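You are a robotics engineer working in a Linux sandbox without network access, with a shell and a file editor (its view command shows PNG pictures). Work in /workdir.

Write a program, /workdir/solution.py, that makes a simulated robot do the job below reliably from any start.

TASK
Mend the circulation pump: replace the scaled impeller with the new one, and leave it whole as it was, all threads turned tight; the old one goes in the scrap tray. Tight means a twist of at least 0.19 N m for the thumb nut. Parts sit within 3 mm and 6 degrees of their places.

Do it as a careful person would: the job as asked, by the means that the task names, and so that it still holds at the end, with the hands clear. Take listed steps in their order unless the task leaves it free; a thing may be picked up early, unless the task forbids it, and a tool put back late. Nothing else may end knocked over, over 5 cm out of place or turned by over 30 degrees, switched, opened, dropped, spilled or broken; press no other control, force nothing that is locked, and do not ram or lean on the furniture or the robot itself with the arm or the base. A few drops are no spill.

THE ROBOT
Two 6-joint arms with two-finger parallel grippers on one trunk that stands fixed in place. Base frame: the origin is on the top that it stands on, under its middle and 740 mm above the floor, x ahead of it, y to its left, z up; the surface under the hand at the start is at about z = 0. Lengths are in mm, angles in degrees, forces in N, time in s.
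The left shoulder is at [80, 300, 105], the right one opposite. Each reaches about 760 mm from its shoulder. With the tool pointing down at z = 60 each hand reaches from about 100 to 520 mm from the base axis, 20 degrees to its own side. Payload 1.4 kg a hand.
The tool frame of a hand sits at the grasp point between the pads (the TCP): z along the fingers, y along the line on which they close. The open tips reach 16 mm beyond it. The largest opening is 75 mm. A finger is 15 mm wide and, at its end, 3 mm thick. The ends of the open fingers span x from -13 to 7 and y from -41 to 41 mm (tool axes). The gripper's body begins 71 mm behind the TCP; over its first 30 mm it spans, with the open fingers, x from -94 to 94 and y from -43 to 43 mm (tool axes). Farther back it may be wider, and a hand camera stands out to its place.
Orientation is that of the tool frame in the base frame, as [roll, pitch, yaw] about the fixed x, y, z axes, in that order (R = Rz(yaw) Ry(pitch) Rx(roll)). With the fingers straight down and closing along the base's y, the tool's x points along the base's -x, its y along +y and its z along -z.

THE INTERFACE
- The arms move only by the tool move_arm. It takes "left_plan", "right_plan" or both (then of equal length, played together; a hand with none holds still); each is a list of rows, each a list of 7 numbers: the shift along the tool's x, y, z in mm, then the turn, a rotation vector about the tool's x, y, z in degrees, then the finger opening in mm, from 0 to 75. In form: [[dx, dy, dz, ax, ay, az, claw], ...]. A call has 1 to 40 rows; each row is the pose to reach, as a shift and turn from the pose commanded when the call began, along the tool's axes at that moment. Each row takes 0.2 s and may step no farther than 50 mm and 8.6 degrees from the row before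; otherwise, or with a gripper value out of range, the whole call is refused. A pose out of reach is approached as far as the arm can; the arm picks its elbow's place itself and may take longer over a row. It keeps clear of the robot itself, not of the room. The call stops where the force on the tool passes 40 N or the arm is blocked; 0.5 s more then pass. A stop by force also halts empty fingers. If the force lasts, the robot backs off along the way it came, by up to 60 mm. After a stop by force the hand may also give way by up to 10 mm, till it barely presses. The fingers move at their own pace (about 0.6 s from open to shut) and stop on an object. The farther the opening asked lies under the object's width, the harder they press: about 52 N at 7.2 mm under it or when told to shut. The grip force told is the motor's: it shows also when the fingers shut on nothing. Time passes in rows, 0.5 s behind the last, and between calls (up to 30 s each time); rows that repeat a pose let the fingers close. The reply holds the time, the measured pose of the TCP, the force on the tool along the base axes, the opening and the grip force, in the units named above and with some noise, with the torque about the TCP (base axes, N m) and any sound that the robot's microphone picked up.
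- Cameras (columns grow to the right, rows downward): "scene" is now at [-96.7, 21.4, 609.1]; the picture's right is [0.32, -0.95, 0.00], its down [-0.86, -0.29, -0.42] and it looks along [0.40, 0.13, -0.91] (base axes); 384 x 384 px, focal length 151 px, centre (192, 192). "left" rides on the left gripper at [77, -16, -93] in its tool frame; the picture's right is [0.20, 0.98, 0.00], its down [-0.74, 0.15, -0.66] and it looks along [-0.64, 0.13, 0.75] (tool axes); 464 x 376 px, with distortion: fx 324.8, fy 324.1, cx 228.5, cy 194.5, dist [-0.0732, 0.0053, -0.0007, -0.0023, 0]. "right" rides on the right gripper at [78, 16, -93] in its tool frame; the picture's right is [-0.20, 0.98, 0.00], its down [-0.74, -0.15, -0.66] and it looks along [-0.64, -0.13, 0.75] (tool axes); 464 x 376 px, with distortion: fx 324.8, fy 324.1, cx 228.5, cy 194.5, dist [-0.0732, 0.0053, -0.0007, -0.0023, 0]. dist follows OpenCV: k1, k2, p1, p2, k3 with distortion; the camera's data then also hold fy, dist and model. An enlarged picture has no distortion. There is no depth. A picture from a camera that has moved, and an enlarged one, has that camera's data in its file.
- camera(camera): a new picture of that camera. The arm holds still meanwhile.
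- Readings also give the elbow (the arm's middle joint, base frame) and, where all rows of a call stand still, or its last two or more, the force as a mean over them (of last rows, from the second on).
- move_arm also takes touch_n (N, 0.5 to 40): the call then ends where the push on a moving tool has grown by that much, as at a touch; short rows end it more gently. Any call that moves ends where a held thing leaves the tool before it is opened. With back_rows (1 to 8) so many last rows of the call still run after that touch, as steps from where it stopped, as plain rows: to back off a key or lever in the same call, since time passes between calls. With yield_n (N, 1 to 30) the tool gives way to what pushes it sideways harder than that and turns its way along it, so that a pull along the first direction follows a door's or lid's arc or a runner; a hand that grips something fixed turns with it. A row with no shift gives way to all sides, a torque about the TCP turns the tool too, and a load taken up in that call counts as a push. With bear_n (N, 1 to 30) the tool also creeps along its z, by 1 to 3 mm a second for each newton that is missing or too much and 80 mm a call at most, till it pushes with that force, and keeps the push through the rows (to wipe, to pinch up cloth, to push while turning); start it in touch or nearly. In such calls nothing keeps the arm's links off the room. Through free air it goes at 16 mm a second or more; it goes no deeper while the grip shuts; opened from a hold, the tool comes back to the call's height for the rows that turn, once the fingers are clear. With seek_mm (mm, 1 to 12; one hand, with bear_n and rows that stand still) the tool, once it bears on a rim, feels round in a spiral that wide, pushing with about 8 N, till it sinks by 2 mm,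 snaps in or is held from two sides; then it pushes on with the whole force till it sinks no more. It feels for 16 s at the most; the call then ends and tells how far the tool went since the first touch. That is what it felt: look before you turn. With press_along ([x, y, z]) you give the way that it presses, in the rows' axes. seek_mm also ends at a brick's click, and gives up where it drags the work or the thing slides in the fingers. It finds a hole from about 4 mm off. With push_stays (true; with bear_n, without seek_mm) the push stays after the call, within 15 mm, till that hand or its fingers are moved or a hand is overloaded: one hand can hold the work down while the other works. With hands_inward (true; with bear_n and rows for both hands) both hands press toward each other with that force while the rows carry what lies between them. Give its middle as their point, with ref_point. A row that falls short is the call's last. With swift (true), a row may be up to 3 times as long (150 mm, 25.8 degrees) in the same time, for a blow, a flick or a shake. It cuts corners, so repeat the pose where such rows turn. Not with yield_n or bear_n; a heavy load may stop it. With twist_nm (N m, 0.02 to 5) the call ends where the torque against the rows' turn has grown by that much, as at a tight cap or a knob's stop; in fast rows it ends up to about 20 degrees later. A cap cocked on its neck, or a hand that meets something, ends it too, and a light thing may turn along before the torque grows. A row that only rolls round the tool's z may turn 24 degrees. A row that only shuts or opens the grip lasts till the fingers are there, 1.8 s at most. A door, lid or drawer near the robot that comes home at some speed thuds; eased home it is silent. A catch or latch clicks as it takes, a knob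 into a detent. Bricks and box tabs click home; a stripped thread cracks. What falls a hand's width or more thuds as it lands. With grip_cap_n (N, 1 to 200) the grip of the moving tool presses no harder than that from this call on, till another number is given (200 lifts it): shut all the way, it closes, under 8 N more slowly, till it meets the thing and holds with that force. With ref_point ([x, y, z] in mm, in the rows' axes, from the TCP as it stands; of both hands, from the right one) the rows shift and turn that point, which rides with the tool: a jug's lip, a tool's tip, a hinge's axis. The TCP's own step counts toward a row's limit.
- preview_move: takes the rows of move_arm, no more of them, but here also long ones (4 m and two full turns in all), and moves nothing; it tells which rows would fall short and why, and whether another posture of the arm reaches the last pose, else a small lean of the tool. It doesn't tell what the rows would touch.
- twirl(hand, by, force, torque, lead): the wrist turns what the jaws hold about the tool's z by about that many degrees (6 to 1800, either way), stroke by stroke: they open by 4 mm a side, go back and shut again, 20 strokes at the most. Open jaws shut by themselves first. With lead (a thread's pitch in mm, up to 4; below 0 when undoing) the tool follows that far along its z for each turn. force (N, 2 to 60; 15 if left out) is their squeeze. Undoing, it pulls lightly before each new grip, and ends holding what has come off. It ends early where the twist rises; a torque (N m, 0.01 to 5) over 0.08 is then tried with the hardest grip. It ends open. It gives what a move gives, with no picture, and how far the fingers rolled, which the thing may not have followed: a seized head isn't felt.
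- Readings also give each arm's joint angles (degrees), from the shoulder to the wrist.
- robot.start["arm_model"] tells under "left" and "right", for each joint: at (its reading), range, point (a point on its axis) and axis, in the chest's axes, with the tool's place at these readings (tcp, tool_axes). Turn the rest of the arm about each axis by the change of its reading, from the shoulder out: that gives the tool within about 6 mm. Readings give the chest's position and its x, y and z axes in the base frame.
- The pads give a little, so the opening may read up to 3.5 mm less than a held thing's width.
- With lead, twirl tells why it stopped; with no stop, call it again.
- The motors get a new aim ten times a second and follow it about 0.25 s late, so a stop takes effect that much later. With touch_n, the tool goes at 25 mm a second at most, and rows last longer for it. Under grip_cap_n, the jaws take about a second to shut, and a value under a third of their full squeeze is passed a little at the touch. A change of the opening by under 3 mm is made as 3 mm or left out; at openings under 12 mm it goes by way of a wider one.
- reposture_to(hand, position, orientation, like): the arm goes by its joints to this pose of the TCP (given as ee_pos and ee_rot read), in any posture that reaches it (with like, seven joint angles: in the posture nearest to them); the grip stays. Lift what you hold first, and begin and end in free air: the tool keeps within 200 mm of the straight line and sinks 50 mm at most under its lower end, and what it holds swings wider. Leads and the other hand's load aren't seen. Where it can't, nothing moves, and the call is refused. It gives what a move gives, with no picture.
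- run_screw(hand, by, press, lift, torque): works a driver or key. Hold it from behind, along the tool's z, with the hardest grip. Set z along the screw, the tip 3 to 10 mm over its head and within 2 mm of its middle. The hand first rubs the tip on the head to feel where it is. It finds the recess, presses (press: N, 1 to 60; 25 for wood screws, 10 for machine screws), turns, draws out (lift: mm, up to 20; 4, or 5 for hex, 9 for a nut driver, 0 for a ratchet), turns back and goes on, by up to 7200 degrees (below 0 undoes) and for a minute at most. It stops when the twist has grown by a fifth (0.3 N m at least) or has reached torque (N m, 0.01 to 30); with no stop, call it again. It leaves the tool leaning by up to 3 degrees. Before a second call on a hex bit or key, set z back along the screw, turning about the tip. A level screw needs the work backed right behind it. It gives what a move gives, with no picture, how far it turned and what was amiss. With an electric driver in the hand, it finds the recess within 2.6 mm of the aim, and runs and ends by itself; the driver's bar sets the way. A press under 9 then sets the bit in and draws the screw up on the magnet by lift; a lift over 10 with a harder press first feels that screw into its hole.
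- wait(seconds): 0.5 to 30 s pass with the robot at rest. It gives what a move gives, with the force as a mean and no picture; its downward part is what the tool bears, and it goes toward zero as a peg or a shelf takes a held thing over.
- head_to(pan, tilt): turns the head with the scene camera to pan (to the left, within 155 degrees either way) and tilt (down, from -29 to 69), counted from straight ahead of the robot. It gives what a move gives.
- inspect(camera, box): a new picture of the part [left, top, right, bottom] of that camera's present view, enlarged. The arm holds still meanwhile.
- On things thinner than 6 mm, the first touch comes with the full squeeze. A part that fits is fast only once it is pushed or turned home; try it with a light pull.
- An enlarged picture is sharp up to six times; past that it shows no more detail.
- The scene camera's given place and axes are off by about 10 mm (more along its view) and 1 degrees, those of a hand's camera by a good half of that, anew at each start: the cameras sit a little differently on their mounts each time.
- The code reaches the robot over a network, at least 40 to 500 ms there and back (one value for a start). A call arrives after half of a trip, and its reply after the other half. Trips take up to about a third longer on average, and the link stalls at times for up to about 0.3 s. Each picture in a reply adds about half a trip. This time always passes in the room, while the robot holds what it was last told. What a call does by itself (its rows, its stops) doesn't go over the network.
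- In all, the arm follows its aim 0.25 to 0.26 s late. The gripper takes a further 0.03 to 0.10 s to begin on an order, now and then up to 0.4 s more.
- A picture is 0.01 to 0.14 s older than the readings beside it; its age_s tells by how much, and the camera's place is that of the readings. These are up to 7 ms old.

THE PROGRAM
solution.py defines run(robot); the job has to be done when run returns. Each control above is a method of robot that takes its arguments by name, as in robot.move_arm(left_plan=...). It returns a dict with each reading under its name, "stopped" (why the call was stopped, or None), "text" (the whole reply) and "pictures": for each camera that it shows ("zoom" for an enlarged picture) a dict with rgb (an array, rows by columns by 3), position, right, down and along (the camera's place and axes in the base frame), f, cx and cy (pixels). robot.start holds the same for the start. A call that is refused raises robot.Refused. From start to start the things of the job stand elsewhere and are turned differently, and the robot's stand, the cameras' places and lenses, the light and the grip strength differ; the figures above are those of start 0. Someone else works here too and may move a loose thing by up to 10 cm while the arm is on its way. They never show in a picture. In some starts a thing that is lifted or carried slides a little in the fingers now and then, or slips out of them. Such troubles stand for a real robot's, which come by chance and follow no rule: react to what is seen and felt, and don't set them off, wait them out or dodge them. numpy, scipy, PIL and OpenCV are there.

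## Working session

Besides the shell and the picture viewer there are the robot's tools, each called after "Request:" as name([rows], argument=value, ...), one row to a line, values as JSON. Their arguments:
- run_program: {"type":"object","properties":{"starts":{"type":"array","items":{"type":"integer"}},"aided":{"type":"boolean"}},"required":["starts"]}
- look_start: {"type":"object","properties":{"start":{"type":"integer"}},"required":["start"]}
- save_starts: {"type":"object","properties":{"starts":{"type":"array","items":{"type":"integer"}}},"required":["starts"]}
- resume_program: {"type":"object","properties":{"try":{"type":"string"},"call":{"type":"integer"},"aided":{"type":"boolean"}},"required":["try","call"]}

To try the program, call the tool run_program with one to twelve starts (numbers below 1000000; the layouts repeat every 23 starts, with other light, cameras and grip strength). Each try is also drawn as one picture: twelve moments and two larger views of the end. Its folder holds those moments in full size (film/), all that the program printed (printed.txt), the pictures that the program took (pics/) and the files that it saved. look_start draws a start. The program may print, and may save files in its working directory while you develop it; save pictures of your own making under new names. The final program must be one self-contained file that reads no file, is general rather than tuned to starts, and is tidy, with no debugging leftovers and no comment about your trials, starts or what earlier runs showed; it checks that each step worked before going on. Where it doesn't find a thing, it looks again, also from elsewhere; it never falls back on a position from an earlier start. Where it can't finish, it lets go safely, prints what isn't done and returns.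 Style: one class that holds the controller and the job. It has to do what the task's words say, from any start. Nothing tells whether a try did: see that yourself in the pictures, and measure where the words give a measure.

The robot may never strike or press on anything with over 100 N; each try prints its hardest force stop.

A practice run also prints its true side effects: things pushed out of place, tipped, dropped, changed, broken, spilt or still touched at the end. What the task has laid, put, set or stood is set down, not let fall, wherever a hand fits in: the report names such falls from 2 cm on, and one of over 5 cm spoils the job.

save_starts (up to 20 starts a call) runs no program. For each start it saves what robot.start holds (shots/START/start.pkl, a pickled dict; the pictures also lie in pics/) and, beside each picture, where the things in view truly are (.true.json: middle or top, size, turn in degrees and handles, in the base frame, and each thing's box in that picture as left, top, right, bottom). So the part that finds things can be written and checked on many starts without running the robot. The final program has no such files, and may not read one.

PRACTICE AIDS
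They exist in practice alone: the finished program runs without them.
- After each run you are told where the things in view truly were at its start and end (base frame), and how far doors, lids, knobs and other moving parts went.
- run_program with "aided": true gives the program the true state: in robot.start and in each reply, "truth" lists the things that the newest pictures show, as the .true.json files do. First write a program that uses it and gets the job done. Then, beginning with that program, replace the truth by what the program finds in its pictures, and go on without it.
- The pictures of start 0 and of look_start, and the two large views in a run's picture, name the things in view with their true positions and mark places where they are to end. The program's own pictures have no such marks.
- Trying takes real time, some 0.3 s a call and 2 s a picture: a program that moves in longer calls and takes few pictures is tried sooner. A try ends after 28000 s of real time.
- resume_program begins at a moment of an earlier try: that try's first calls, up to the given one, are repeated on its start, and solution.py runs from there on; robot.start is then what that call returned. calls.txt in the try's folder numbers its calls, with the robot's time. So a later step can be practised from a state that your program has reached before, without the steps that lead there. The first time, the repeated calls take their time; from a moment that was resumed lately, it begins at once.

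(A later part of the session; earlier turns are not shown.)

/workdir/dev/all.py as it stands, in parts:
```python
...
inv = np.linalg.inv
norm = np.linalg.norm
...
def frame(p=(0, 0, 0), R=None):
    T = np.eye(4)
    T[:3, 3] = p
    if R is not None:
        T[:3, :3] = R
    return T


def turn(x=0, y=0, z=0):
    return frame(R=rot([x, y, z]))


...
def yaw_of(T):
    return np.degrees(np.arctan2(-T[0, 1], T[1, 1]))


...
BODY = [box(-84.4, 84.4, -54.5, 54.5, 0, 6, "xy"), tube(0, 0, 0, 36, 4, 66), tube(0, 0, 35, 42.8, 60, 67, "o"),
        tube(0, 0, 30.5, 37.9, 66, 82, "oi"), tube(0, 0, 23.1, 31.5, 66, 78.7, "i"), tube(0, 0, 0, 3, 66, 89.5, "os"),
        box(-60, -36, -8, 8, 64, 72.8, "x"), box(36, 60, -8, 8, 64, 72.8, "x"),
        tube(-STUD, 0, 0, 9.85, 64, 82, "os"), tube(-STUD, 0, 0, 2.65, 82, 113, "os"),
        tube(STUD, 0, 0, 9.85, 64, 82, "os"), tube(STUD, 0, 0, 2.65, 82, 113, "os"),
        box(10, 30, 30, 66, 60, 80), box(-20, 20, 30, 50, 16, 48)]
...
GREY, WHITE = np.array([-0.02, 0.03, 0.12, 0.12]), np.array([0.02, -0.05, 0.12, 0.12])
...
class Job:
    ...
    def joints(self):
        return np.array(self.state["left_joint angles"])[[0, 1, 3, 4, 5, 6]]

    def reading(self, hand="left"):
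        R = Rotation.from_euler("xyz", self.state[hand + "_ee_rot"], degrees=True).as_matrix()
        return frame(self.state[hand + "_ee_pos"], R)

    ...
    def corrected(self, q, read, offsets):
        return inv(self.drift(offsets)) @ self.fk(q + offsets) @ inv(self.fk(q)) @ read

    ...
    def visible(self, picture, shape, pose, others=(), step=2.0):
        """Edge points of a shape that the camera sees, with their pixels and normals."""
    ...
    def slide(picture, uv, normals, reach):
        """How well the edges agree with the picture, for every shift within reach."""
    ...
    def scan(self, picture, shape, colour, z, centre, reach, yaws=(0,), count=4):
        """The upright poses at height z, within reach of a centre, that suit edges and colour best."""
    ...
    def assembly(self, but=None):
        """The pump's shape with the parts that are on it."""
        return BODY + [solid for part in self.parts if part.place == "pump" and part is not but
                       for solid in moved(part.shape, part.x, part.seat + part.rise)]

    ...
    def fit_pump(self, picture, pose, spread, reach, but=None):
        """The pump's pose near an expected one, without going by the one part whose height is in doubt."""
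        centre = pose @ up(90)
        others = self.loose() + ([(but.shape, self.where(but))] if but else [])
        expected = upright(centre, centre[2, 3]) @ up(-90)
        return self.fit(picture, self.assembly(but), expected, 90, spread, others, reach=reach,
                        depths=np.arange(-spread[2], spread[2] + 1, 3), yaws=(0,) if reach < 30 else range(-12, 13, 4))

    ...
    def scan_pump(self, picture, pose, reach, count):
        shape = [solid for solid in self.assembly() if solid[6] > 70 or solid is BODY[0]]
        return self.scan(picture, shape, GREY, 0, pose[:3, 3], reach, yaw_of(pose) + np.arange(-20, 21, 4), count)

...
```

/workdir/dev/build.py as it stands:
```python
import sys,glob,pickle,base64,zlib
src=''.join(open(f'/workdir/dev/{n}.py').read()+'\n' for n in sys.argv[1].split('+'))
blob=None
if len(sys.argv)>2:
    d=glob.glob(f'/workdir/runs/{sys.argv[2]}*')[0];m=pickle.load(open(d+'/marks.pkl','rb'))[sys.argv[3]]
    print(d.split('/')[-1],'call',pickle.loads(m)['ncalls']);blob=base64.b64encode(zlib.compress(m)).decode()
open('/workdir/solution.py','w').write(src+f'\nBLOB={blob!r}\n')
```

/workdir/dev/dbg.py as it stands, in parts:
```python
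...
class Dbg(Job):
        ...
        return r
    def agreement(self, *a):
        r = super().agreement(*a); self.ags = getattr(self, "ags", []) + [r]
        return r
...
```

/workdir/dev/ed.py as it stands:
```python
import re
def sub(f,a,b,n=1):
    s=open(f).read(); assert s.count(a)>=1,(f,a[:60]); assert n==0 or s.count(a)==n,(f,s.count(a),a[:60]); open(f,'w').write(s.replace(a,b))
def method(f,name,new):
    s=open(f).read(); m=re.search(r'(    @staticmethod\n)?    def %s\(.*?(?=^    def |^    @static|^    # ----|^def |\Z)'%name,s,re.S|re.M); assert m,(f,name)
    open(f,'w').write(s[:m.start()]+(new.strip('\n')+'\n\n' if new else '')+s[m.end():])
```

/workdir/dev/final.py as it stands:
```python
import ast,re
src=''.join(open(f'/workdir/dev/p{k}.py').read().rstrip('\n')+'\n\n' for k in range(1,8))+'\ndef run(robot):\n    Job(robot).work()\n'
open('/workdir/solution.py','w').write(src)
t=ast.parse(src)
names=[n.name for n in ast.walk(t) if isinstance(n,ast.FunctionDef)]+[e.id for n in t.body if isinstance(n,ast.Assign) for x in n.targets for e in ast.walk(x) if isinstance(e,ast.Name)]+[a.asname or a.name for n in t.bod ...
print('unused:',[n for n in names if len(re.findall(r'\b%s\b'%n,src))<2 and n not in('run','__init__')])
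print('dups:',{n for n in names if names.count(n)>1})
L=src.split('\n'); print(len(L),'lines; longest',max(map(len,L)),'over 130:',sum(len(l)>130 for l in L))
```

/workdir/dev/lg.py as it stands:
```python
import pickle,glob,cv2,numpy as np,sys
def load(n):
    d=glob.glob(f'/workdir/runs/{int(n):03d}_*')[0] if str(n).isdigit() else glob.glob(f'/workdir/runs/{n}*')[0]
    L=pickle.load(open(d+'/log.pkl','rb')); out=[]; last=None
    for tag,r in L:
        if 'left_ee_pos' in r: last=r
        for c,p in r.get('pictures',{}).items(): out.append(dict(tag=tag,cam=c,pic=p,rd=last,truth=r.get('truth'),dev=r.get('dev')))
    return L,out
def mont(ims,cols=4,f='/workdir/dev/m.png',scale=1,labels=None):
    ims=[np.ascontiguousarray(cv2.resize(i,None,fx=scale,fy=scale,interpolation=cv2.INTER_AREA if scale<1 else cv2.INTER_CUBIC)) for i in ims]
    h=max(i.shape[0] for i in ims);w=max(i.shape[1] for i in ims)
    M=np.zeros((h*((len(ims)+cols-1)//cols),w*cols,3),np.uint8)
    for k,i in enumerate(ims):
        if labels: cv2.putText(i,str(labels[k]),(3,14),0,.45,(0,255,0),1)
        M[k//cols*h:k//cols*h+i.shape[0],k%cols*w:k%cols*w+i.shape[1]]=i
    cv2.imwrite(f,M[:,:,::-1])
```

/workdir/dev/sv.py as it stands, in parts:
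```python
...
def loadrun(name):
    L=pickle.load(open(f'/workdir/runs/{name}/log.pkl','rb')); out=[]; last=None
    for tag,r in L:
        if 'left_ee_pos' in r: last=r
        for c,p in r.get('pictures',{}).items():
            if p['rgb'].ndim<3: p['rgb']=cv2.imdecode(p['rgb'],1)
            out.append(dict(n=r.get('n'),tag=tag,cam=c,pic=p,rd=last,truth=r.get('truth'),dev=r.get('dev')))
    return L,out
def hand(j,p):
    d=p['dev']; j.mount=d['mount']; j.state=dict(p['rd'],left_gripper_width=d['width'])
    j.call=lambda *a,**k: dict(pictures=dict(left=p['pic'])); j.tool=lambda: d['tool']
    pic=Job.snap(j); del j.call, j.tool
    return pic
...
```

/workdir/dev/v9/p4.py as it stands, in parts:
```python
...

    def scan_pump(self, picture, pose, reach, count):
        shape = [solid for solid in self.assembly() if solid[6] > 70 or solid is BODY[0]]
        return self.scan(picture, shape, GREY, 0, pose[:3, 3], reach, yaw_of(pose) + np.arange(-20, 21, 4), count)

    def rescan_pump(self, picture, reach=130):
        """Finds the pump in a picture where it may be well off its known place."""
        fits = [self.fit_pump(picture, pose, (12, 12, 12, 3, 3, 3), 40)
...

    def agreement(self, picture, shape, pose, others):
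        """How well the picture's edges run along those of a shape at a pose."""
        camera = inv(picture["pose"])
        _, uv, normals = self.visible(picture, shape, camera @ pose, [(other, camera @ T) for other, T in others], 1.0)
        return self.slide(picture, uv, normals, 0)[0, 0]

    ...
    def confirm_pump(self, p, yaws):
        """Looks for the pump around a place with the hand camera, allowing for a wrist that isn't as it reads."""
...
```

View /workdir/dev/m.png

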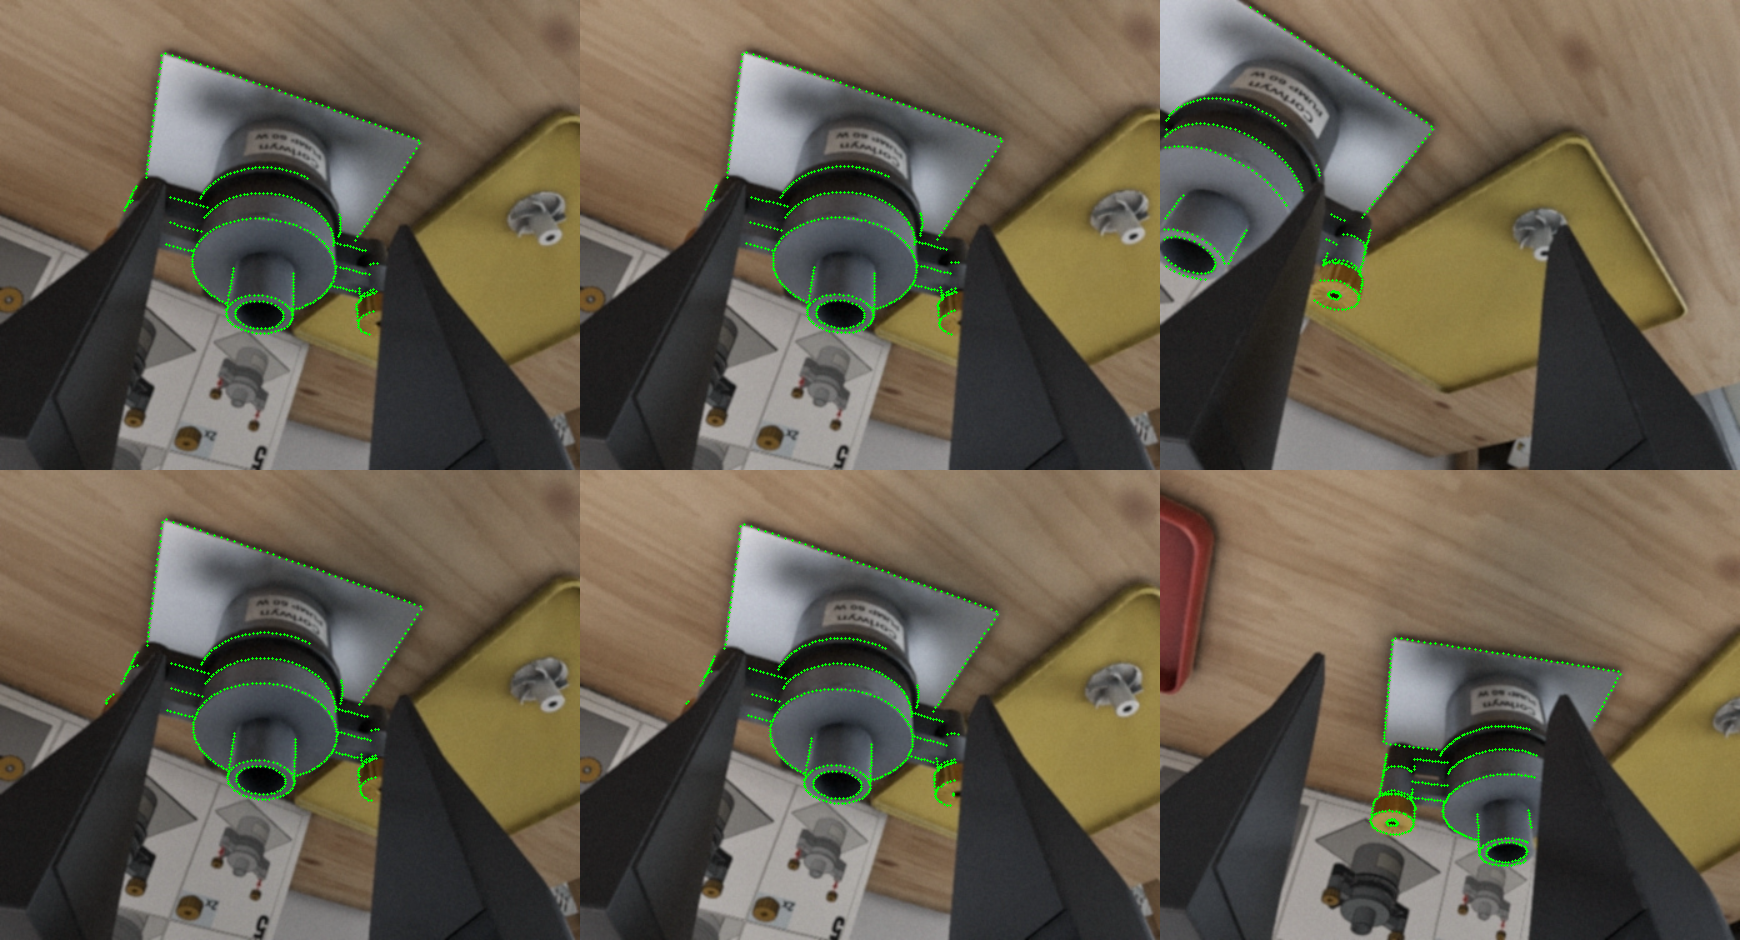

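```bash
cd /workdir/dev; export OMP_NUM_THREADS=1; cat > t33.py <<'EOF'
from sv import *
import os,time
from multiprocessing import Pool
def one(a):
    run,ns=a
    L,o=loadrun(run)
    class R: start=L[0][1]
    if 'arm_model' not in R.start: return []
    j=Job(R); hs=[p for p in o if p['cam']=='left' and p['dev']]
    tr={}
    for _,r in L:
        for t in r.get('truth',()): tr.setdefault(t['name'],t)
    c=tr['pump cover']; P=frame((*c['centre'][:2],0))@turn(z=c['yaw'])
    hs=[p for p in hs if p['dev']['pump'] is not None]
    res=[]
    for p in [hs[k] for k in ns]:
        pic=hand(j,p); q,rd=j.joints(),j.reading(); g=p['dev']['pump'][:3,3]; yaw=4*round(c['yaw']/4)
        G=[]; t0=time.time()
        for pitch,roll in product((0,-4,4,-8,8),(0,-4,4)):
            off=np.array([0.,0,0,pitch,roll,0]); view=dict(pic,pose=j.corrected(q,rd,off)@inv(j.mount))
            s,pose=j.scan_pump(view,frame(g*[1,1,0])@turn(z=yaw),130,1)[0]
            cam=inv(view['pose']); _,uv,nr=j.visible(view,j.assembly(),cam@pose,(),3.0)
            a=j.slide(view,uv,nr,20).max() if len(uv)>12 else 0
            T,sh=j.fit_pump(view,pose,(12,12,12,3,3,3),40)
            G.append((s,a,sh,norm(T[:2,3]-P[:2,3])))
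        G=np.array(G); ok=G[:,2]>0.55
        r1=np.argmax(ok[np.argsort(-G[:,0])]) if ok.any() else 99; r2=np.argmax(ok[np.argsort(-G[:,1])]) if ok.any() else 99
        print(run,p['n'],'guess off %.0f'%norm(g[:2]-P[:2,3]),'ok',ok.sum(),'rank scan',r1,'rank slide',r2,'best %.2f'%G[:,2].max(),'first-by-slide %.2f'%G[G[:,1].argmax(),2],'%.0fs'%(time.time()-t0),flush=True)
        res.append((run,p['n'],G))
    return res
if __name__=='__main__':
    seen=set(); jobs=[('032_start151',[0,1,2,3,4,6,8])]
    for d in sorted(glob.glob('/workdir/runs/*/log.pkl'),reverse=True):
        run=d.split('/')[-2]; s=int(run.split('start')[1])
        if 17<=int(run[:3])<=30 and s not in seen and int(run[:3]) not in (18,21): seen.add(s); jobs.append((run,[0]))
    with Pool(2) as pool: R=sum(pool.map(one,jobs,1),[])
    pickle.dump(R,open('t33.pkl','wb'))
EOF
timeout 570 python t33.py 2>&1 | tail -80
```

```text
032_start151 11 guess off 23 ok 3 rank scan 8 rank slide 0 best 0.70 first-by-slide 0.70 27s
030_start6 13 guess off 5 ok 4 rank scan 0 rank slide 0 best 0.65 first-by-slide 0.64 27s
032_start151 21 guess off 23 ok 3 rank scan 9 rank slide 0 best 0.74 first-by-slide 0.74 28s
030_start20 11 guess off 8 ok 7 rank scan 0 rank slide 0 best 0.85 first-by-slide 0.85 30s
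032_start151 23 guess off 101 ok 0 rank scan 99 rank slide 99 best 0.47 first-by-slide 0.29 29s
030_start14 11 guess off 10 ok 6 rank scan 0 rank slide 0 best 0.72 first-by-slide 0.67 29s
032_start151 39 guess off 19 ok 5 rank scan 6 rank slide 0 best 0.75 first-by-slide 0.75 26s
030_start11 12 guess off 11 ok 8 rank scan 1 rank slide 0 best 0.82 first-by-slide 0.71 26s
032_start151 53 guess off 27 ok 2 rank scan 9 rank slide 0 best 0.73 first-by-slide 0.73 25s
030_start1 19 guess off 17 ok 7 rank scan 0 rank slide 0 best 0.71 first-by-slide 0.71 26s
030_start0 19 guess off 113 ok 0 rank scan 99 rank slide 99 best 0.29 first-by-slide 0.27 24s
032_start151 57 guess off 2 ok 3 rank scan 5 rank slide 0 best 0.73 first-by-slide 0.73 28s
029_start21 14 guess off 17 ok 8 rank scan 0 rank slide 0 best 0.70 first-by-slide 0.70 28s
032_start151 61 guess off 12 ok 5 rank scan 7 rank slide 0 best 0.72 first-by-slide 0.71 30s
029_start13 11 guess off 17 ok 7 rank scan 0 rank slide 0 best 0.82 first-by-slide 0.81 29s
028_start8 11 guess off 12 ok 8 rank scan 0 rank slide 0 best 0.81 first-by-slide 0.81 30s
028_start7 14 guess off 10 ok 9 rank scan 0 rank slide 0 best 0.80 first-by-slide 0.80 28s
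028_start5 13 guess off 16 ok 7 rank scan 0 rank slide 0 best 0.77 first-by-slide 0.77 29s
028_start4 11 guess off 10 ok 8 rank scan 0 rank slide 0 best 0.68 first-by-slide 0.67 28s
028_start3 11 guess off 7 ok 5 rank scan 0 rank slide 0 best 0.73 first-by-slide 0.73 30s
028_start19 19 guess off 38 ok 5 rank scan 1 rank slide 0 best 0.70 first-by-slide 0.70 28s
028_start16 25 guess off 7 ok 5 rank scan 0 rank slide 0 best 0.79 first-by-slide 0.79 29s
028_start10 11 guess off 19 ok 7 rank scan 0 rank slide 0 best 0.75 first-by-slide 0.73 30s
024_start111 11 guess off 6 ok 9 rank scan 0 rank slide 0 best 0.73 first-by-slide 0.73 30s
024_start110 11 guess off 16 ok 5 rank scan 1 rank slide 0 best 0.83 first-by-slide 0.82 30s
024_start109 13 guess off 14 ok 12 rank scan 0 rank slide 0 best 0.75 first-by-slide 0.72 29s
024_start108 25 guess off 8 ok 5 rank scan 0 rank slide 0 best 0.75 first-by-slide 0.75 30s
024_start107 11 guess off 6 ok 11 rank scan 0 rank slide 0 best 0.85 first-by-slide 0.84 29s
024_start106 11 guess off 10 ok 4 rank scan 0 rank slide 0 best 0.73 first-by-slide 0.73 29s
024_start105 11 guess off 9 ok 5 rank scan 0 rank slide 0 best 0.78 first-by-slide 0.78 29s
024_start104 11 guess off 6 ok 7 rank scan 0 rank slide 0 best 0.77 first-by-slide 0.76 28s
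024_start103 11 guess off 8 ok 9 rank scan 0 rank slide 0 best 0.77 first-by-slide 0.75 28s
024_start102 19 guess off 6 ok 7 rank scan 0 rank slide 0 best 0.76 first-by-slide 0.74 28s
024_start101 11 guess off 10 ok 8 rank scan 0 rank slide 0 best 0.81 first-by-slide 0.81 26s
023_start91 23 guess off 107 ok 5 rank scan 0 rank slide 0 best 0.80 first-by-slide 0.80 25s
024_start100 11 guess off 12 ok 8 rank scan 0 rank slide 0 best 0.79 first-by-slide 0.79 27s
023_start81 11 guess off 6 ok 7 rank scan 0 rank slide 0 best 0.76 first-by-slide 0.74 27s
023_start88 31 guess off 10 ok 8 rank scan 0 rank slide 0 best 0.66 first-by-slide 0.66 29s
023_start70 13 guess off 28 ok 7 rank scan 0 rank slide 0 best 0.79 first-by-slide 0.79 27s
023_start78 11 guess off 6 ok 9 rank scan 1 rank slide 0 best 0.80 first-by-slide 0.79 28s
```

```bash
cd /workdir/dev; export OMP_NUM_THREADS=1; python - <<'EOF'
from ed import sub
sub('p4.py','''    def scan_pump(self, picture, pose, reach, count):
        shape = [solid for solid in self.assembly() if solid[6] > 70 or solid is BODY[0]]
        return self.scan(picture, shape, GREY, 0, pose[:3, 3], reach, yaw_of(pose) + np.arange(-20, 21, 4), count)
''','''    def scan_pump(self, picture, pose, reach, count):
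        """Likely poses of the pump, scored by the edges that would show there."""
        shape = [solid for solid in self.assembly() if solid[6] > 70 or solid is BODY[0]]
        found = self.scan(picture, shape, GREY, 0, pose[:3, 3], reach, yaw_of(pose) + np.arange(-20, 21, 4), count)
        return [(self.agreement(picture, self.assembly(), T, (), 20), T) for _, T in found]
''')
sub('p4.py','''    def agreement(self, picture, shape, pose, others):
        """How well the picture's edges run along those of a shape at a pose."""''','''    def agreement(self, picture, shape, pose, others, reach=0):
        """How well the picture's edges run along those of a shape at a pose, give or take so many pixels."""''')
sub('p4.py','''        return self.slide(picture, uv, normals, 0)[0, 0]''','''        return self.slide(picture, uv, normals, reach).max()''')
EOF
cat > t34.py <<'EOF'
from sv import *
import time
from multiprocessing import Pool
def one(a):
    run,k=a
    L,o=loadrun(run)
    class R: start=L[0][1]
    j=Job(R); hs=[p for p in o if p['cam']=='left' and p['dev'] and p['dev']['pump'] is not None]
    tr={}
    for _,r in L:
        for t in r.get('truth',()): tr.setdefault(t['name'],t)
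    c=tr['pump cover']; p=hs[k]; pic=hand(j,p); g=p['dev']['pump'][:3,3]*[1,1,0]
    j.glance=lambda *a: pic; t0=time.time()
    ok=j.confirm_pump(g,[4*round(c['yaw']/4)])
    print(run,p['n'],'guess off %.0f'%norm(g[:2]-c['centre'][:2]),ok,'err %.0f'%norm(j.pump[:2,3]-c['centre'][:2]),'%.0fs'%(time.time()-t0),flush=True)
if __name__=='__main__':
    seen=set(); jobs=[('032_start151',k) for k in (0,1,2,3,4,6,8)]
    for d in sorted(glob.glob('/workdir/runs/*/log.pkl')):
        run=d.split('/')[-2]; s=int(run.split('start')[1])
        if 19<=int(run[:3])<=30 and s not in seen and int(run[:3]) not in (18,21): seen.add(s); jobs.append((run,0))
    with Pool(2) as pool: pool.map(one,jobs,1)
EOF
timeout 570 python t34.py > t34.txt 2>&1; grep -c True t34.txt; grep -v True t34.txt; awk '$6=="True"{print $8}' t34.txt | sort -n | tail -3 | tr '\n' ' '; grep 032_ t34.txt
```

```text
54
032_start151 23 guess off 101 False err 101 15s
022_start62 33 guess off 513 False err 513 13s
21 27 30 032_start151 11 guess off 23 True err 1 15s
032_start151 21 guess off 23 True err 1 15s
032_start151 39 guess off 19 True err 20 15s
032_start151 23 guess off 101 False err 101 15s
032_start151 53 guess off 27 True err 20 14s
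032_start151 57 guess off 2 True err 3 15s
032_start151 61 guess off 12 True err 21 13s
```

```bash
cd /workdir/dev; sed -i 's/def agreement(self, \*a):/def agreement(self, *a, **k):/; s/super().agreement(\*a)/super().agreement(*a, **k)/' dbg.py; python build.py p1+p2+p3+p4+p5+p6+p7+dbg+e18; cat > sr.sh <<'EOF'
for d in /workdir/runs/$1_start*; do python3 - $d <<'PY'
import sys,re
d=sys.argv[1]; t=open(d+'/dbg.txt').read()
c=re.findall(r'CONFIRM (True|False)',t); m=re.findall(r'mount (\S+)',t)
ends=[re.sub(r'array|[()\[\],]','',l[4:]).replace('  ',' ') for l in t.split('\n') if l.startswith('END')]
print(d.split('start')[1],''.join(x[0] for x in c),'mount',m,'sight',t.count('   offsets'),'srch',t.count('> search'),'|',' | '.join(re.sub(r'^(\w)\w+ (\w)\w+ ',r'\1\2 ',e) for e in ends),open(d+'/printed.txt').read()[:100])
PY
done
EOF
```

```text
(no output)
```

Request:
run_program(starts=[1000,1001,1002,1003,1004,1005,1006,1007,1008,1009,1010,1011], aided=true)

```text
start 1000: the program ran to its end; ended at 92 s after 28 calls; force stops 0; side effects: none; picture: runs/033_start1000/film.png
truly, at the start (base frame, mm): pump motor middle [413.0, 129.0, 57.0], turned -95.0 degrees; new impeller middle [489.0, 400.0, 18.0], turned -133.0 degrees; pump cover middle [408.0, 129.0, 105.0], turned -95.0 degrees; thumb nut middle [415.0, 197.0, 109.0], turned -95.0 degrees; scrap top [208.0, -37.0, 4.0], turned -155.0 degrees; parts tray middle [595.0, 383.0, 6.0], turned -133.0 degrees; scrap tray middle [208.0, -37.0, 13.0], turned -155.0 degrees; leaflet middle [555.0, -60.0, 133.0], turned -135.0 degrees
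truly, at the end (base frame, mm): pump motor middle [413.0, 129.0, 57.0], turned -95.0 degrees; new impeller middle [489.0, 400.0, 18.0], turned -133.0 degrees; pump cover middle [408.0, 129.0, 105.0], turned -95.0 degrees; scrap top [208.0, -37.0, 4.0], turned -155.0 degrees; parts tray middle [595.0, 383.0, 6.0], turned -133.0 degrees; scrap tray middle [208.0, -37.0, 13.0], turned -155.0 degrees; leaflet middle [555.0, -60.0, 133.0], turned -135.0 degrees

start 1001: the program ran to its end; ended at 92 s after 36 calls; force stops 0; side effects: none; picture: runs/033_start1001/film.png
truly, at the start (base frame, mm): pump motor middle [339.0, 166.0, 57.0], turned -92.0 degrees; new impeller middle [529.0, 403.0, 18.0], turned -156.0 degrees; pump cover middle [334.0, 166.0, 105.0], turned -92.0 degrees; thumb nut middle [336.0, 234.0, 109.0], turned -92.0 degrees; thumb nut middle [332.0, 98.0, 109.0], turned -92.0 degrees; scrap top [209.0, -49.0, 4.0], turned -131.0 degrees; parts tray middle [621.0, 345.0, 6.0], turned -156.0 degrees; leaflet middle [501.0, -110.0, 133.0], turned -134.0 degrees; scrap tray middle [209.0, -49.0, 13.0], turned -131.0 degrees
truly, at the end (base frame, mm): pump motor middle [339.0, 166.0, 57.0], turned -92.0 degrees; new impeller middle [529.0, 403.0, 18.0], turned -156.0 degrees; pump cover middle [334.0, 166.0, 105.0], turned -92.0 degrees; thumb nut middle [336.0, 234.0, 109.0], turned -92.0 degrees; thumb nut middle [332.0, 98.0, 109.0], turned -92.0 degrees; scrap top [209.0, -49.0, 4.0], turned -131.0 degrees; parts tray middle [621.0, 345.0, 6.0], turned -156.0 degrees; leaflet middle [501.0, -110.0, 133.0], turned -134.0 degrees; scrap tray middle [209.0, -49.0, 13.0], turned -131.0 degrees

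start 1002: the program ran to its end; ended at 90 s after 28 calls; force stops 0; side effects: none; picture: runs/033_start1002/film.png
truly, at the start (base frame, mm): pump motor middle [410.0, 163.0, 57.0], turned -120.0 degrees; new impeller middle [477.0, 357.0, 18.0], turned -135.0 degrees; pump cover middle [405.0, 165.0, 105.0], turned -120.0 degrees; thumb nut middle [439.0, 224.0, 109.0], turned -120.0 degrees; thumb nut middle [371.0, 107.0, 109.0], turned -120.0 degrees; scrap top [197.0, -42.0, 4.0], turned -140.0 degrees; parts tray middle [583.0, 336.0, 6.0], turned -135.0 degrees; scrap tray middle [197.0, -42.0, 13.0], turned -140.0 degrees; leaflet middle [555.0, -60.0, 133.0], turned -135.0 degrees
truly, at the end (base frame, mm): pump motor middle [410.0, 163.0, 57.0], turned -120.0 degrees; new impeller middle [477.0, 357.0, 18.0], turned -135.0 degrees; pump cover middle [405.0, 165.0, 105.0], turned -120.0 degrees; thumb nut middle [439.0, 224.0, 109.0], turned -120.0 degrees; thumb nut middle [371.0, 107.0, 109.0], turned -120.0 degrees; scrap top [197.0, -42.0, 4.0], turned -140.0 degrees; parts tray middle [583.0, 336.0, 6.0], turned -135.0 degrees; scrap tray middle [197.0, -42.0, 13.0], turned -140.0 degrees; leaflet middle [555.0, -60.0, 133.0], turned -135.0 degrees

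start 1003: the program ran to its end; ended at 91 s after 34 calls; force stops 0; side effects: none; picture: runs/033_start1003/film.png
truly, at the start (base frame, mm): pump motor middle [370.0, 331.0, 57.0], turned -177.0 degrees; guide ring middle [370.0, 336.0, 88.0], turned -177.0 degrees; pump cover middle [370.0, 336.0, 105.0], turned -177.0 degrees; thumb nut middle [438.0, 339.0, 109.0], turned -177.0 degrees; thumb nut middle [302.0, 332.0, 109.0], turned -177.0 degrees; scrap top [316.0, 38.0, 4.0], turned -132.0 degrees; scrap tray middle [316.0, 38.0, 13.0], turned -132.0 degrees; parts tray middle [709.0, 417.0, 6.0], turned -144.0 degrees; leaflet middle [575.0, -21.0, 133.0], turned -139.0 degrees
truly, at the end (base frame, mm): pump motor middle [370.0, 331.0, 57.0], turned -177.0 degrees; new impeller middle [607.0, 455.0, 18.0], turned -144.0 degrees; pump cover middle [370.0, 336.0, 105.0], turned -177.0 degrees; thumb nut middle [438.0, 339.0, 109.0], turned -177.0 degrees; thumb nut middle [302.0, 332.0, 109.0], turned -177.0 degrees; scrap top [316.0, 38.0, 4.0], turned -132.0 degrees; parts tray middle [709.0, 417.0, 6.0], turned -144.0 degrees; scrap tray middle [316.0, 38.0, 13.0], turned -132.0 degrees; leaflet middle [575.0, -21.0, 133.0], turned -139.0 degrees

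start 1004: the program ran to its end; ended at 86 s after 28 calls; force stops 0; side effects: none; picture: runs/033_start1004/film.png
truly, at the start (base frame, mm): pump motor middle [332.0, 82.0, 57.0], turned -121.0 degrees; new impeller middle [273.0, 318.0, 18.0], turned -87.0 degrees; pump cover middle [328.0, 84.0, 105.0], turned -121.0 degrees; thumb nut middle [293.0, 26.0, 109.0], turned -121.0 degrees; scrap top [370.0, -191.0, 4.0], turned -86.0 degrees; parts tray middle [360.0, 382.0, 6.0], turned -87.0 degrees; scrap tray middle [370.0, -191.0, 13.0], turned -86.0 degrees; leaflet middle [635.0, 50.0, 133.0], turned -90.0 degrees
truly, at the end (base frame, mm): pump motor middle [332.0, 82.0, 57.0], turned -121.0 degrees; new impeller middle [273.0, 318.0, 18.0], turned -87.0 degrees; pump cover middle [328.0, 84.0, 105.0], turned -121.0 degrees; thumb nut middle [293.0, 26.0, 109.0], turned -121.0 degrees; scrap top [370.0, -191.0, 4.0], turned -86.0 degrees; scrap tray middle [370.0, -191.0, 13.0], turned -86.0 degrees; parts tray middle [360.0, 382.0, 6.0], turned -87.0 degrees; leaflet middle [635.0, 50.0, 133.0], turned -90.0 degrees

start 1005: the program ran to its end; ended at 123 s after 42 calls; force stops 0; side effects: none; picture: runs/033_start1005/film.png
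truly, at the start (base frame, mm): pump motor middle [220.0, 407.0, 57.0], turned -79.0 degrees; new impeller middle [113.0, 622.0, 18.0], turned -89.0 degrees; pump cover middle [216.0, 406.0, 105.0], turned -79.0 degrees; thumb nut middle [228.0, 339.0, 109.0], turned -79.0 degrees; scrap top [218.0, 144.0, 4.0], turned -101.0 degrees; parts tray middle [201.0, 684.0, 6.0], turned -89.0 degrees; leaflet middle [485.0, 350.0, 133.0], turned -90.0 degrees
truly, at the end (base frame, mm): pump motor middle [220.0, 407.0, 57.0], turned -79.0 degrees; new impeller middle [113.0, 622.0, 18.0], turned -89.0 degrees; pump cover middle [216.0, 406.0, 105.0], turned -79.0 degrees; thumb nut middle [228.0, 339.0, 109.0], turned -79.0 degrees; scrap top [218.0, 144.0, 4.0], turned -101.0 degrees; parts tray middle [201.0, 684.0, 6.0], turned -89.0 degrees; leaflet middle [485.0, 350.0, 133.0], turned -90.0 degrees

start 1006: the program ran to its end; ended at 121 s after 48 calls; force stops 0; side effects: none; picture: runs/033_start1006/film.png
truly, at the start (base frame, mm): pump motor middle [263.0, 301.0, 57.0], turned -113.0 degrees; new impeller middle [438.0, 392.0, 18.0], turned -133.0 degrees; pump cover middle [258.0, 303.0, 105.0], turned -113.0 degrees; thumb nut middle [231.0, 240.0, 109.0], turned -113.0 degrees; scrap top [187.0, -12.0, 4.0], turned -143.0 degrees; parts tray middle [545.0, 373.0, 6.0], turned -133.0 degrees; leaflet middle [520.0, -25.0, 133.0], turned -135.0 degrees; scrap tray middle [187.0, -12.0, 13.0], turned -143.0 degrees
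truly, at the end (base frame, mm): pump motor middle [263.0, 301.0, 57.0], turned -113.0 degrees; new impeller middle [438.0, 392.0, 18.0], turned -133.0 degrees; pump cover middle [258.0, 303.0, 105.0], turned -113.0 degrees; thumb nut middle [285.0, 365.0, 109.0], turned -113.0 degrees; thumb nut middle [231.0, 240.0, 109.0], turned -113.0 degrees; scrap top [187.0, -12.0, 4.0], turned -143.0 degrees; parts tray middle [545.0, 373.0, 6.0], turned -133.0 degrees; leaflet middle [520.0, -25.0, 133.0], turned -135.0 degrees; scrap tray middle [187.0, -12.0, 13.0], turned -143.0 degrees

start 1007: the program ran to its end; ended at 101 s after 36 calls; force stops 0; side effects: none; picture: runs/033_start1007/film.png
truly, at the start (base frame, mm): pump motor middle [348.0, 151.0, 57.0], turned -170.0 degrees; new impeller middle [449.0, 350.0, 18.0], turned -136.0 degrees; pump cover middle [347.0, 155.0, 105.0], turned -170.0 degrees; thumb nut middle [414.0, 168.0, 109.0], turned -170.0 degrees; thumb nut middle [280.0, 143.0, 109.0], turned -170.0 degrees; scrap top [216.0, -24.0, 4.0], turned -121.0 degrees; parts tray middle [555.0, 326.0, 6.0], turned -136.0 degrees; scrap tray middle [216.0, -24.0, 13.0], turned -121.0 degrees; leaflet middle [555.0, -60.0, 133.0], turned -135.0 degrees
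truly, at the end (base frame, mm): pump motor middle [348.0, 151.0, 57.0], turned -170.0 degrees; new impeller middle [449.0, 350.0, 18.0], turned -136.0 degrees; pump cover middle [347.0, 155.0, 105.0], turned -170.0 degrees; thumb nut middle [414.0, 168.0, 109.0], turned -170.0 degrees; thumb nut middle [280.0, 143.0, 109.0], turned -170.0 degrees; scrap top [216.0, -24.0, 4.0], turned -121.0 degrees; parts tray middle [555.0, 326.0, 6.0], turned -136.0 degrees; scrap tray middle [216.0, -24.0, 13.0], turned -121.0 degrees; leaflet middle [555.0, -60.0, 133.0], turned -135.0 degrees

start 1008: the program ran to its end; ended at 88 s after 28 calls; force stops 0; side effects: none; picture: runs/033_start1008/film.png
truly, at the start (base frame, mm): pump motor middle [349.0, 249.0, 57.0], turned -136.0 degrees; new impeller middle [479.0, 458.0, 18.0], turned -136.0 degrees; guide ring middle [345.0, 253.0, 88.0], turned -136.0 degrees; pump cover middle [345.0, 253.0, 105.0], turned -136.0 degrees; thumb nut middle [394.0, 300.0, 109.0], turned -136.0 degrees; thumb nut middle [297.0, 205.0, 109.0], turned -136.0 degrees; scaled impeller middle [345.0, 253.0, 82.0], turned -136.0 degrees; scrap top [202.0, 36.0, 4.0], turned -142.0 degrees; parts tray middle [584.0, 435.0, 6.0], turned -136.0 degrees; leaflet middle [555.0, 11.0, 133.0], turned -135.0 degrees; scrap tray middle [202.0, 36.0, 13.0], turned -142.0 degrees
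truly, at the end (base frame, mm): pump motor middle [349.0, 249.0, 57.0], turned -136.0 degrees; new impeller middle [479.0, 458.0, 18.0], turned -136.0 degrees; pump cover middle [345.0, 253.0, 105.0], turned -136.0 degrees; thumb nut middle [297.0, 205.0, 109.0], turned -136.0 degrees; scrap top [202.0, 36.0, 4.0], turned -142.0 degrees; parts tray middle [584.0, 435.0, 6.0], turned -136.0 degrees; scrap tray middle [202.0, 36.0, 13.0], turned -142.0 degrees; leaflet middle [555.0, 11.0, 133.0], turned -135.0 degrees

start 1009: the program ran to its end; ended at 90 s after 30 calls; force stops 0; side effects: none; picture: runs/033_start1009/film.png
truly, at the start (base frame, mm): pump motor middle [411.0, 114.0, 57.0], turned -179.0 degrees; new impeller middle [456.0, 347.0, 18.0], turned -137.0 degrees; pump cover middle [410.0, 119.0, 105.0], turned -179.0 degrees; thumb nut middle [342.0, 118.0, 109.0], turned -179.0 degrees; scrap top [232.0, -25.0, 4.0], turned -126.0 degrees; parts tray middle [561.0, 322.0, 6.0], turned -137.0 degrees; scrap tray middle [232.0, -25.0, 13.0], turned -126.0 degrees; leaflet middle [559.0, -59.0, 133.0], turned -134.0 degrees
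truly, at the end (base frame, mm): pump motor middle [411.0, 114.0, 57.0], turned -179.0 degrees; new impeller middle [456.0, 347.0, 18.0], turned -137.0 degrees; pump cover middle [410.0, 119.0, 105.0], turned -179.0 degrees; thumb nut middle [342.0, 118.0, 109.0], turned -179.0 degrees; scrap top [232.0, -25.0, 4.0], turned -126.0 degrees; parts tray middle [561.0, 322.0, 6.0], turned -137.0 degrees; scrap tray middle [232.0, -25.0, 13.0], turned -126.0 degrees; leaflet middle [559.0, -59.0, 133.0], turned -134.0 degrees

start 1010: the program ran to its end; ended at 100 s after 40 calls; force stops 0; side effects: none; picture: runs/033_start1010/film.png
truly, at the start (base frame, mm): pump motor middle [390.0, 160.0, 57.0], turned -126.0 degrees; new impeller middle [476.0, 376.0, 18.0], turned -116.0 degrees; pump cover middle [386.0, 163.0, 105.0], turned -126.0 degrees; thumb nut middle [427.0, 218.0, 109.0], turned -126.0 degrees; thumb nut middle [346.0, 109.0, 109.0], turned -126.0 degrees; scrap top [244.0, -18.0, 4.0], turned -165.0 degrees; parts tray middle [583.0, 390.0, 6.0], turned -116.0 degrees; scrap tray middle [244.0, -18.0, 13.0], turned -165.0 degrees; leaflet middle [590.0, -25.0, 133.0], turned -135.0 degrees
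truly, at the end (base frame, mm): pump motor middle [390.0, 160.0, 57.0], turned -126.0 degrees; new impeller middle [476.0, 376.0, 18.0], turned -116.0 degrees; pump cover middle [386.0, 163.0, 105.0], turned -126.0 degrees; thumb nut middle [427.0, 218.0, 109.0], turned -126.0 degrees; thumb nut middle [346.0, 109.0, 109.0], turned -126.0 degrees; scrap top [244.0, -18.0, 4.0], turned -165.0 degrees; parts tray middle [583.0, 390.0, 6.0], turned -116.0 degrees; scrap tray middle [244.0, -18.0, 13.0], turned -165.0 degrees; leaflet middle [590.0, -25.0, 133.0], turned -135.0 degrees

start 1011: the program ran to its end; ended at 103 s after 36 calls; force stops 0; side effects: none; picture: runs/033_start1011/film.png
truly, at the start (base frame, mm): pump motor middle [370.0, 240.0, 57.0], turned 172.0 degrees; guide ring middle [370.0, 245.0, 88.0], turned 172.0 degrees; pump cover middle [370.0, 245.0, 105.0], turned 172.0 degrees; thumb nut middle [438.0, 235.0, 109.0], turned 172.0 degrees; thumb nut middle [303.0, 255.0, 109.0], turned 172.0 degrees; scaled impeller middle [370.0, 245.0, 82.0], turned 172.0 degrees; scrap top [296.0, 13.0, 4.0], turned -115.0 degrees; scrap tray middle [296.0, 13.0, 13.0], turned -115.0 degrees; parts tray middle [646.0, 431.0, 6.0], turned -136.0 degrees; leaflet middle [626.0, 11.0, 133.0], turned -135.0 degrees
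truly, at the end (base frame, mm): pump motor middle [370.0, 240.0, 57.0], turned 172.0 degrees; new impeller middle [540.0, 454.0, 18.0], turned -136.0 degrees; pump cover middle [370.0, 245.0, 105.0], turned 172.0 degrees; thumb nut middle [438.0, 235.0, 109.0], turned 172.0 degrees; thumb nut middle [303.0, 255.0, 109.0], turned 172.0 degrees; scrap top [296.0, 13.0, 4.0], turned -115.0 degrees; parts tray middle [646.0, 431.0, 6.0], turned -136.0 degrees; scrap tray middle [296.0, 13.0, 13.0], turned -115.0 degrees; leaflet middle [626.0, 11.0, 133.0], turned -135.0 degrees
```

```bash
cd /workdir; bash dev/sr.sh 033
```

```text
1000 T mount ['0.97'] sight 8 srch 0 | pc 3.1 0.9 0 | st 4. 1. 1 | pt -1. 3. 1 | leaflet 5. 6. 1 | ni 1.7 2.5 -179 | offsets -0.  -0.22 1.41 3.41 0.19 1.11 calls 28 t 91.3 
1001 T mount ['0.95'] sight 8 srch 0 | pc 2.7 -1.4 1 | st 1. -1. 1 | pt 1. 3. 2 | leaflet 9. 4. 0 | ni 2.5 3. -178 | offsets -0.  -0.35 0.38 -0.31 2.62 2.  calls 36 t 91.3 
1002 T mount ['1.00'] sight 8 srch 0 | pc 1.6 -0.5 0 | st -3. 2. 0 | pt 1. -4. -1 | leaflet -1. -2. -1 | ni 6.4 0. 179 | offsets -0.  0.09 1.88 6.46 -0.87 1.41 calls 28 t 88.8 
1003 T mount ['0.98'] sight 8 srch 0 | pc -0. -1.4 0 | st 2. -4. 0 | pt -5. -3. 0 | leaflet 9. 1. 1 | ni 2.4 2.6 -180 | offsets -0.  -0.13 -0.  -0.19 1.17 -2.24 calls 34 t 90.1 
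1004 T mount ['0.91'] sight 8 srch 0 | pc 3.3 -0.8 1 | st 2. 3. 0 | pt -2. -2. 1 | leaflet 7. -6. 0 | ni 0.1 1.2 -179 | offsets -0.  -0.13 0.96 3.03 -0.26 -0.15 calls 28 t 85.9 
1005 T mount ['0.98'] sight 8 srch 0 | pc 2.1 3.6 0 | st -2. 4. 1 | pt -1. 4. 1 | leaflet 3. 6. 0 | ni 0.1 9.3 -179 | offsets -0.  -0.08 0.7  0.39 1.27 -0.03 calls 42 t 121.8 
1006 T mount ['0.99'] sight 8 srch 0 | pc 1. -1.2 0 | st -1. 0. 1 | pt -3. 1. -1 | leaflet 0. 3. 1 | ni 3.3 0.8 179 | offsets 0.  -0.37 0.82 2.37 0.37 -0.75 calls 48 t 120.1 
1007 T mount ['0.97'] sight 8 srch 0 | pc 0.6 0.4 1 | st -4. 2. -1 | pt -1. -2. 0 | leaflet 1. 0. -1 | ni 3.2 2. -180 | offsets 0.  -0.23 0.5  0.84 -1.47 0.99 calls 36 t 100.1 
1008 T mount ['0.98'] sight 8 srch 0 | pc 1.6 -0.7 0 | st -2. 0. 0 | pt 2. -1. 0 | leaflet 1. 1. -1 | ni 3.3 1.8 180 | offsets 0.  -0.2  0.53 2.18 -0.27 -0.01 calls 28 t 87.8 
1009 T mount ['0.96'] sight 8 srch 0 | pc 0.7 0.8 0 | st -4. 3. 0 | pt 1. 0. -1 | leaflet 3. 5. 0 | ni 1.1 2.7 179 | offsets -0.  -0.35 0.17 -3.49 -0.69 1.35 calls 30 t 89.6 
1010 T mount ['0.92'] sight 8 srch 0 | pc 1.9 0.4 0 | st 2. 0. 1 | pt -3. 2. 0 | leaflet 2. 3. 1 | ni 0.1 1.7 -180 | offsets -0.  -0.22 0.14 -1.31 1.3  0.22 calls 40 t 99.3 
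1011 T mount ['0.95'] sight 8 srch 0 | pc -0.2 1.8 -1 | st -10.  3. -1 | pt 2. -1. -2 | leaflet -6. -3. -1 | ni 5.1 -0.3 178 | offsets -0.  -0.06 0.19 0.94 -4.15 1.66 calls 36 t 102.0 
```

```bash
cd /workdir/dev; python final.py; mkdir -p v10; cp p?.py v10/; cp ../solution.py solution_run034.py; diff solution_run031.py ../solution.py
```

```text
unused: []
dups: {'sample', 'misses'}
1691 lines; longest 120 over 130: 0
798a799
>         """Likely poses of the pump, scored by the edges that would show there."""
800c801,802
<         return self.scan(picture, shape, GREY, 0, pose[:3, 3], reach, yaw_of(pose) + np.arange(-20, 21, 4), count)
---
>         found = self.scan(picture, shape, GREY, 0, pose[:3, 3], reach, yaw_of(pose) + np.arange(-20, 21, 4), count)
>         return [(self.agreement(picture, self.assembly(), T, (), 20), T) for _, T in found]
857,858c859,860
<     def agreement(self, picture, shape, pose, others):
<         """How well the picture's edges run along those of a shape at a pose."""
---
>     def agreement(self, picture, shape, pose, others, reach=0):
>         """How well the picture's edges run along those of a shape at a pose, give or take so many pixels."""
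861c863
<         return self.slide(picture, uv, normals, 0)[0, 0]
---
>         return self.slide(picture, uv, normals, reach).max()
```

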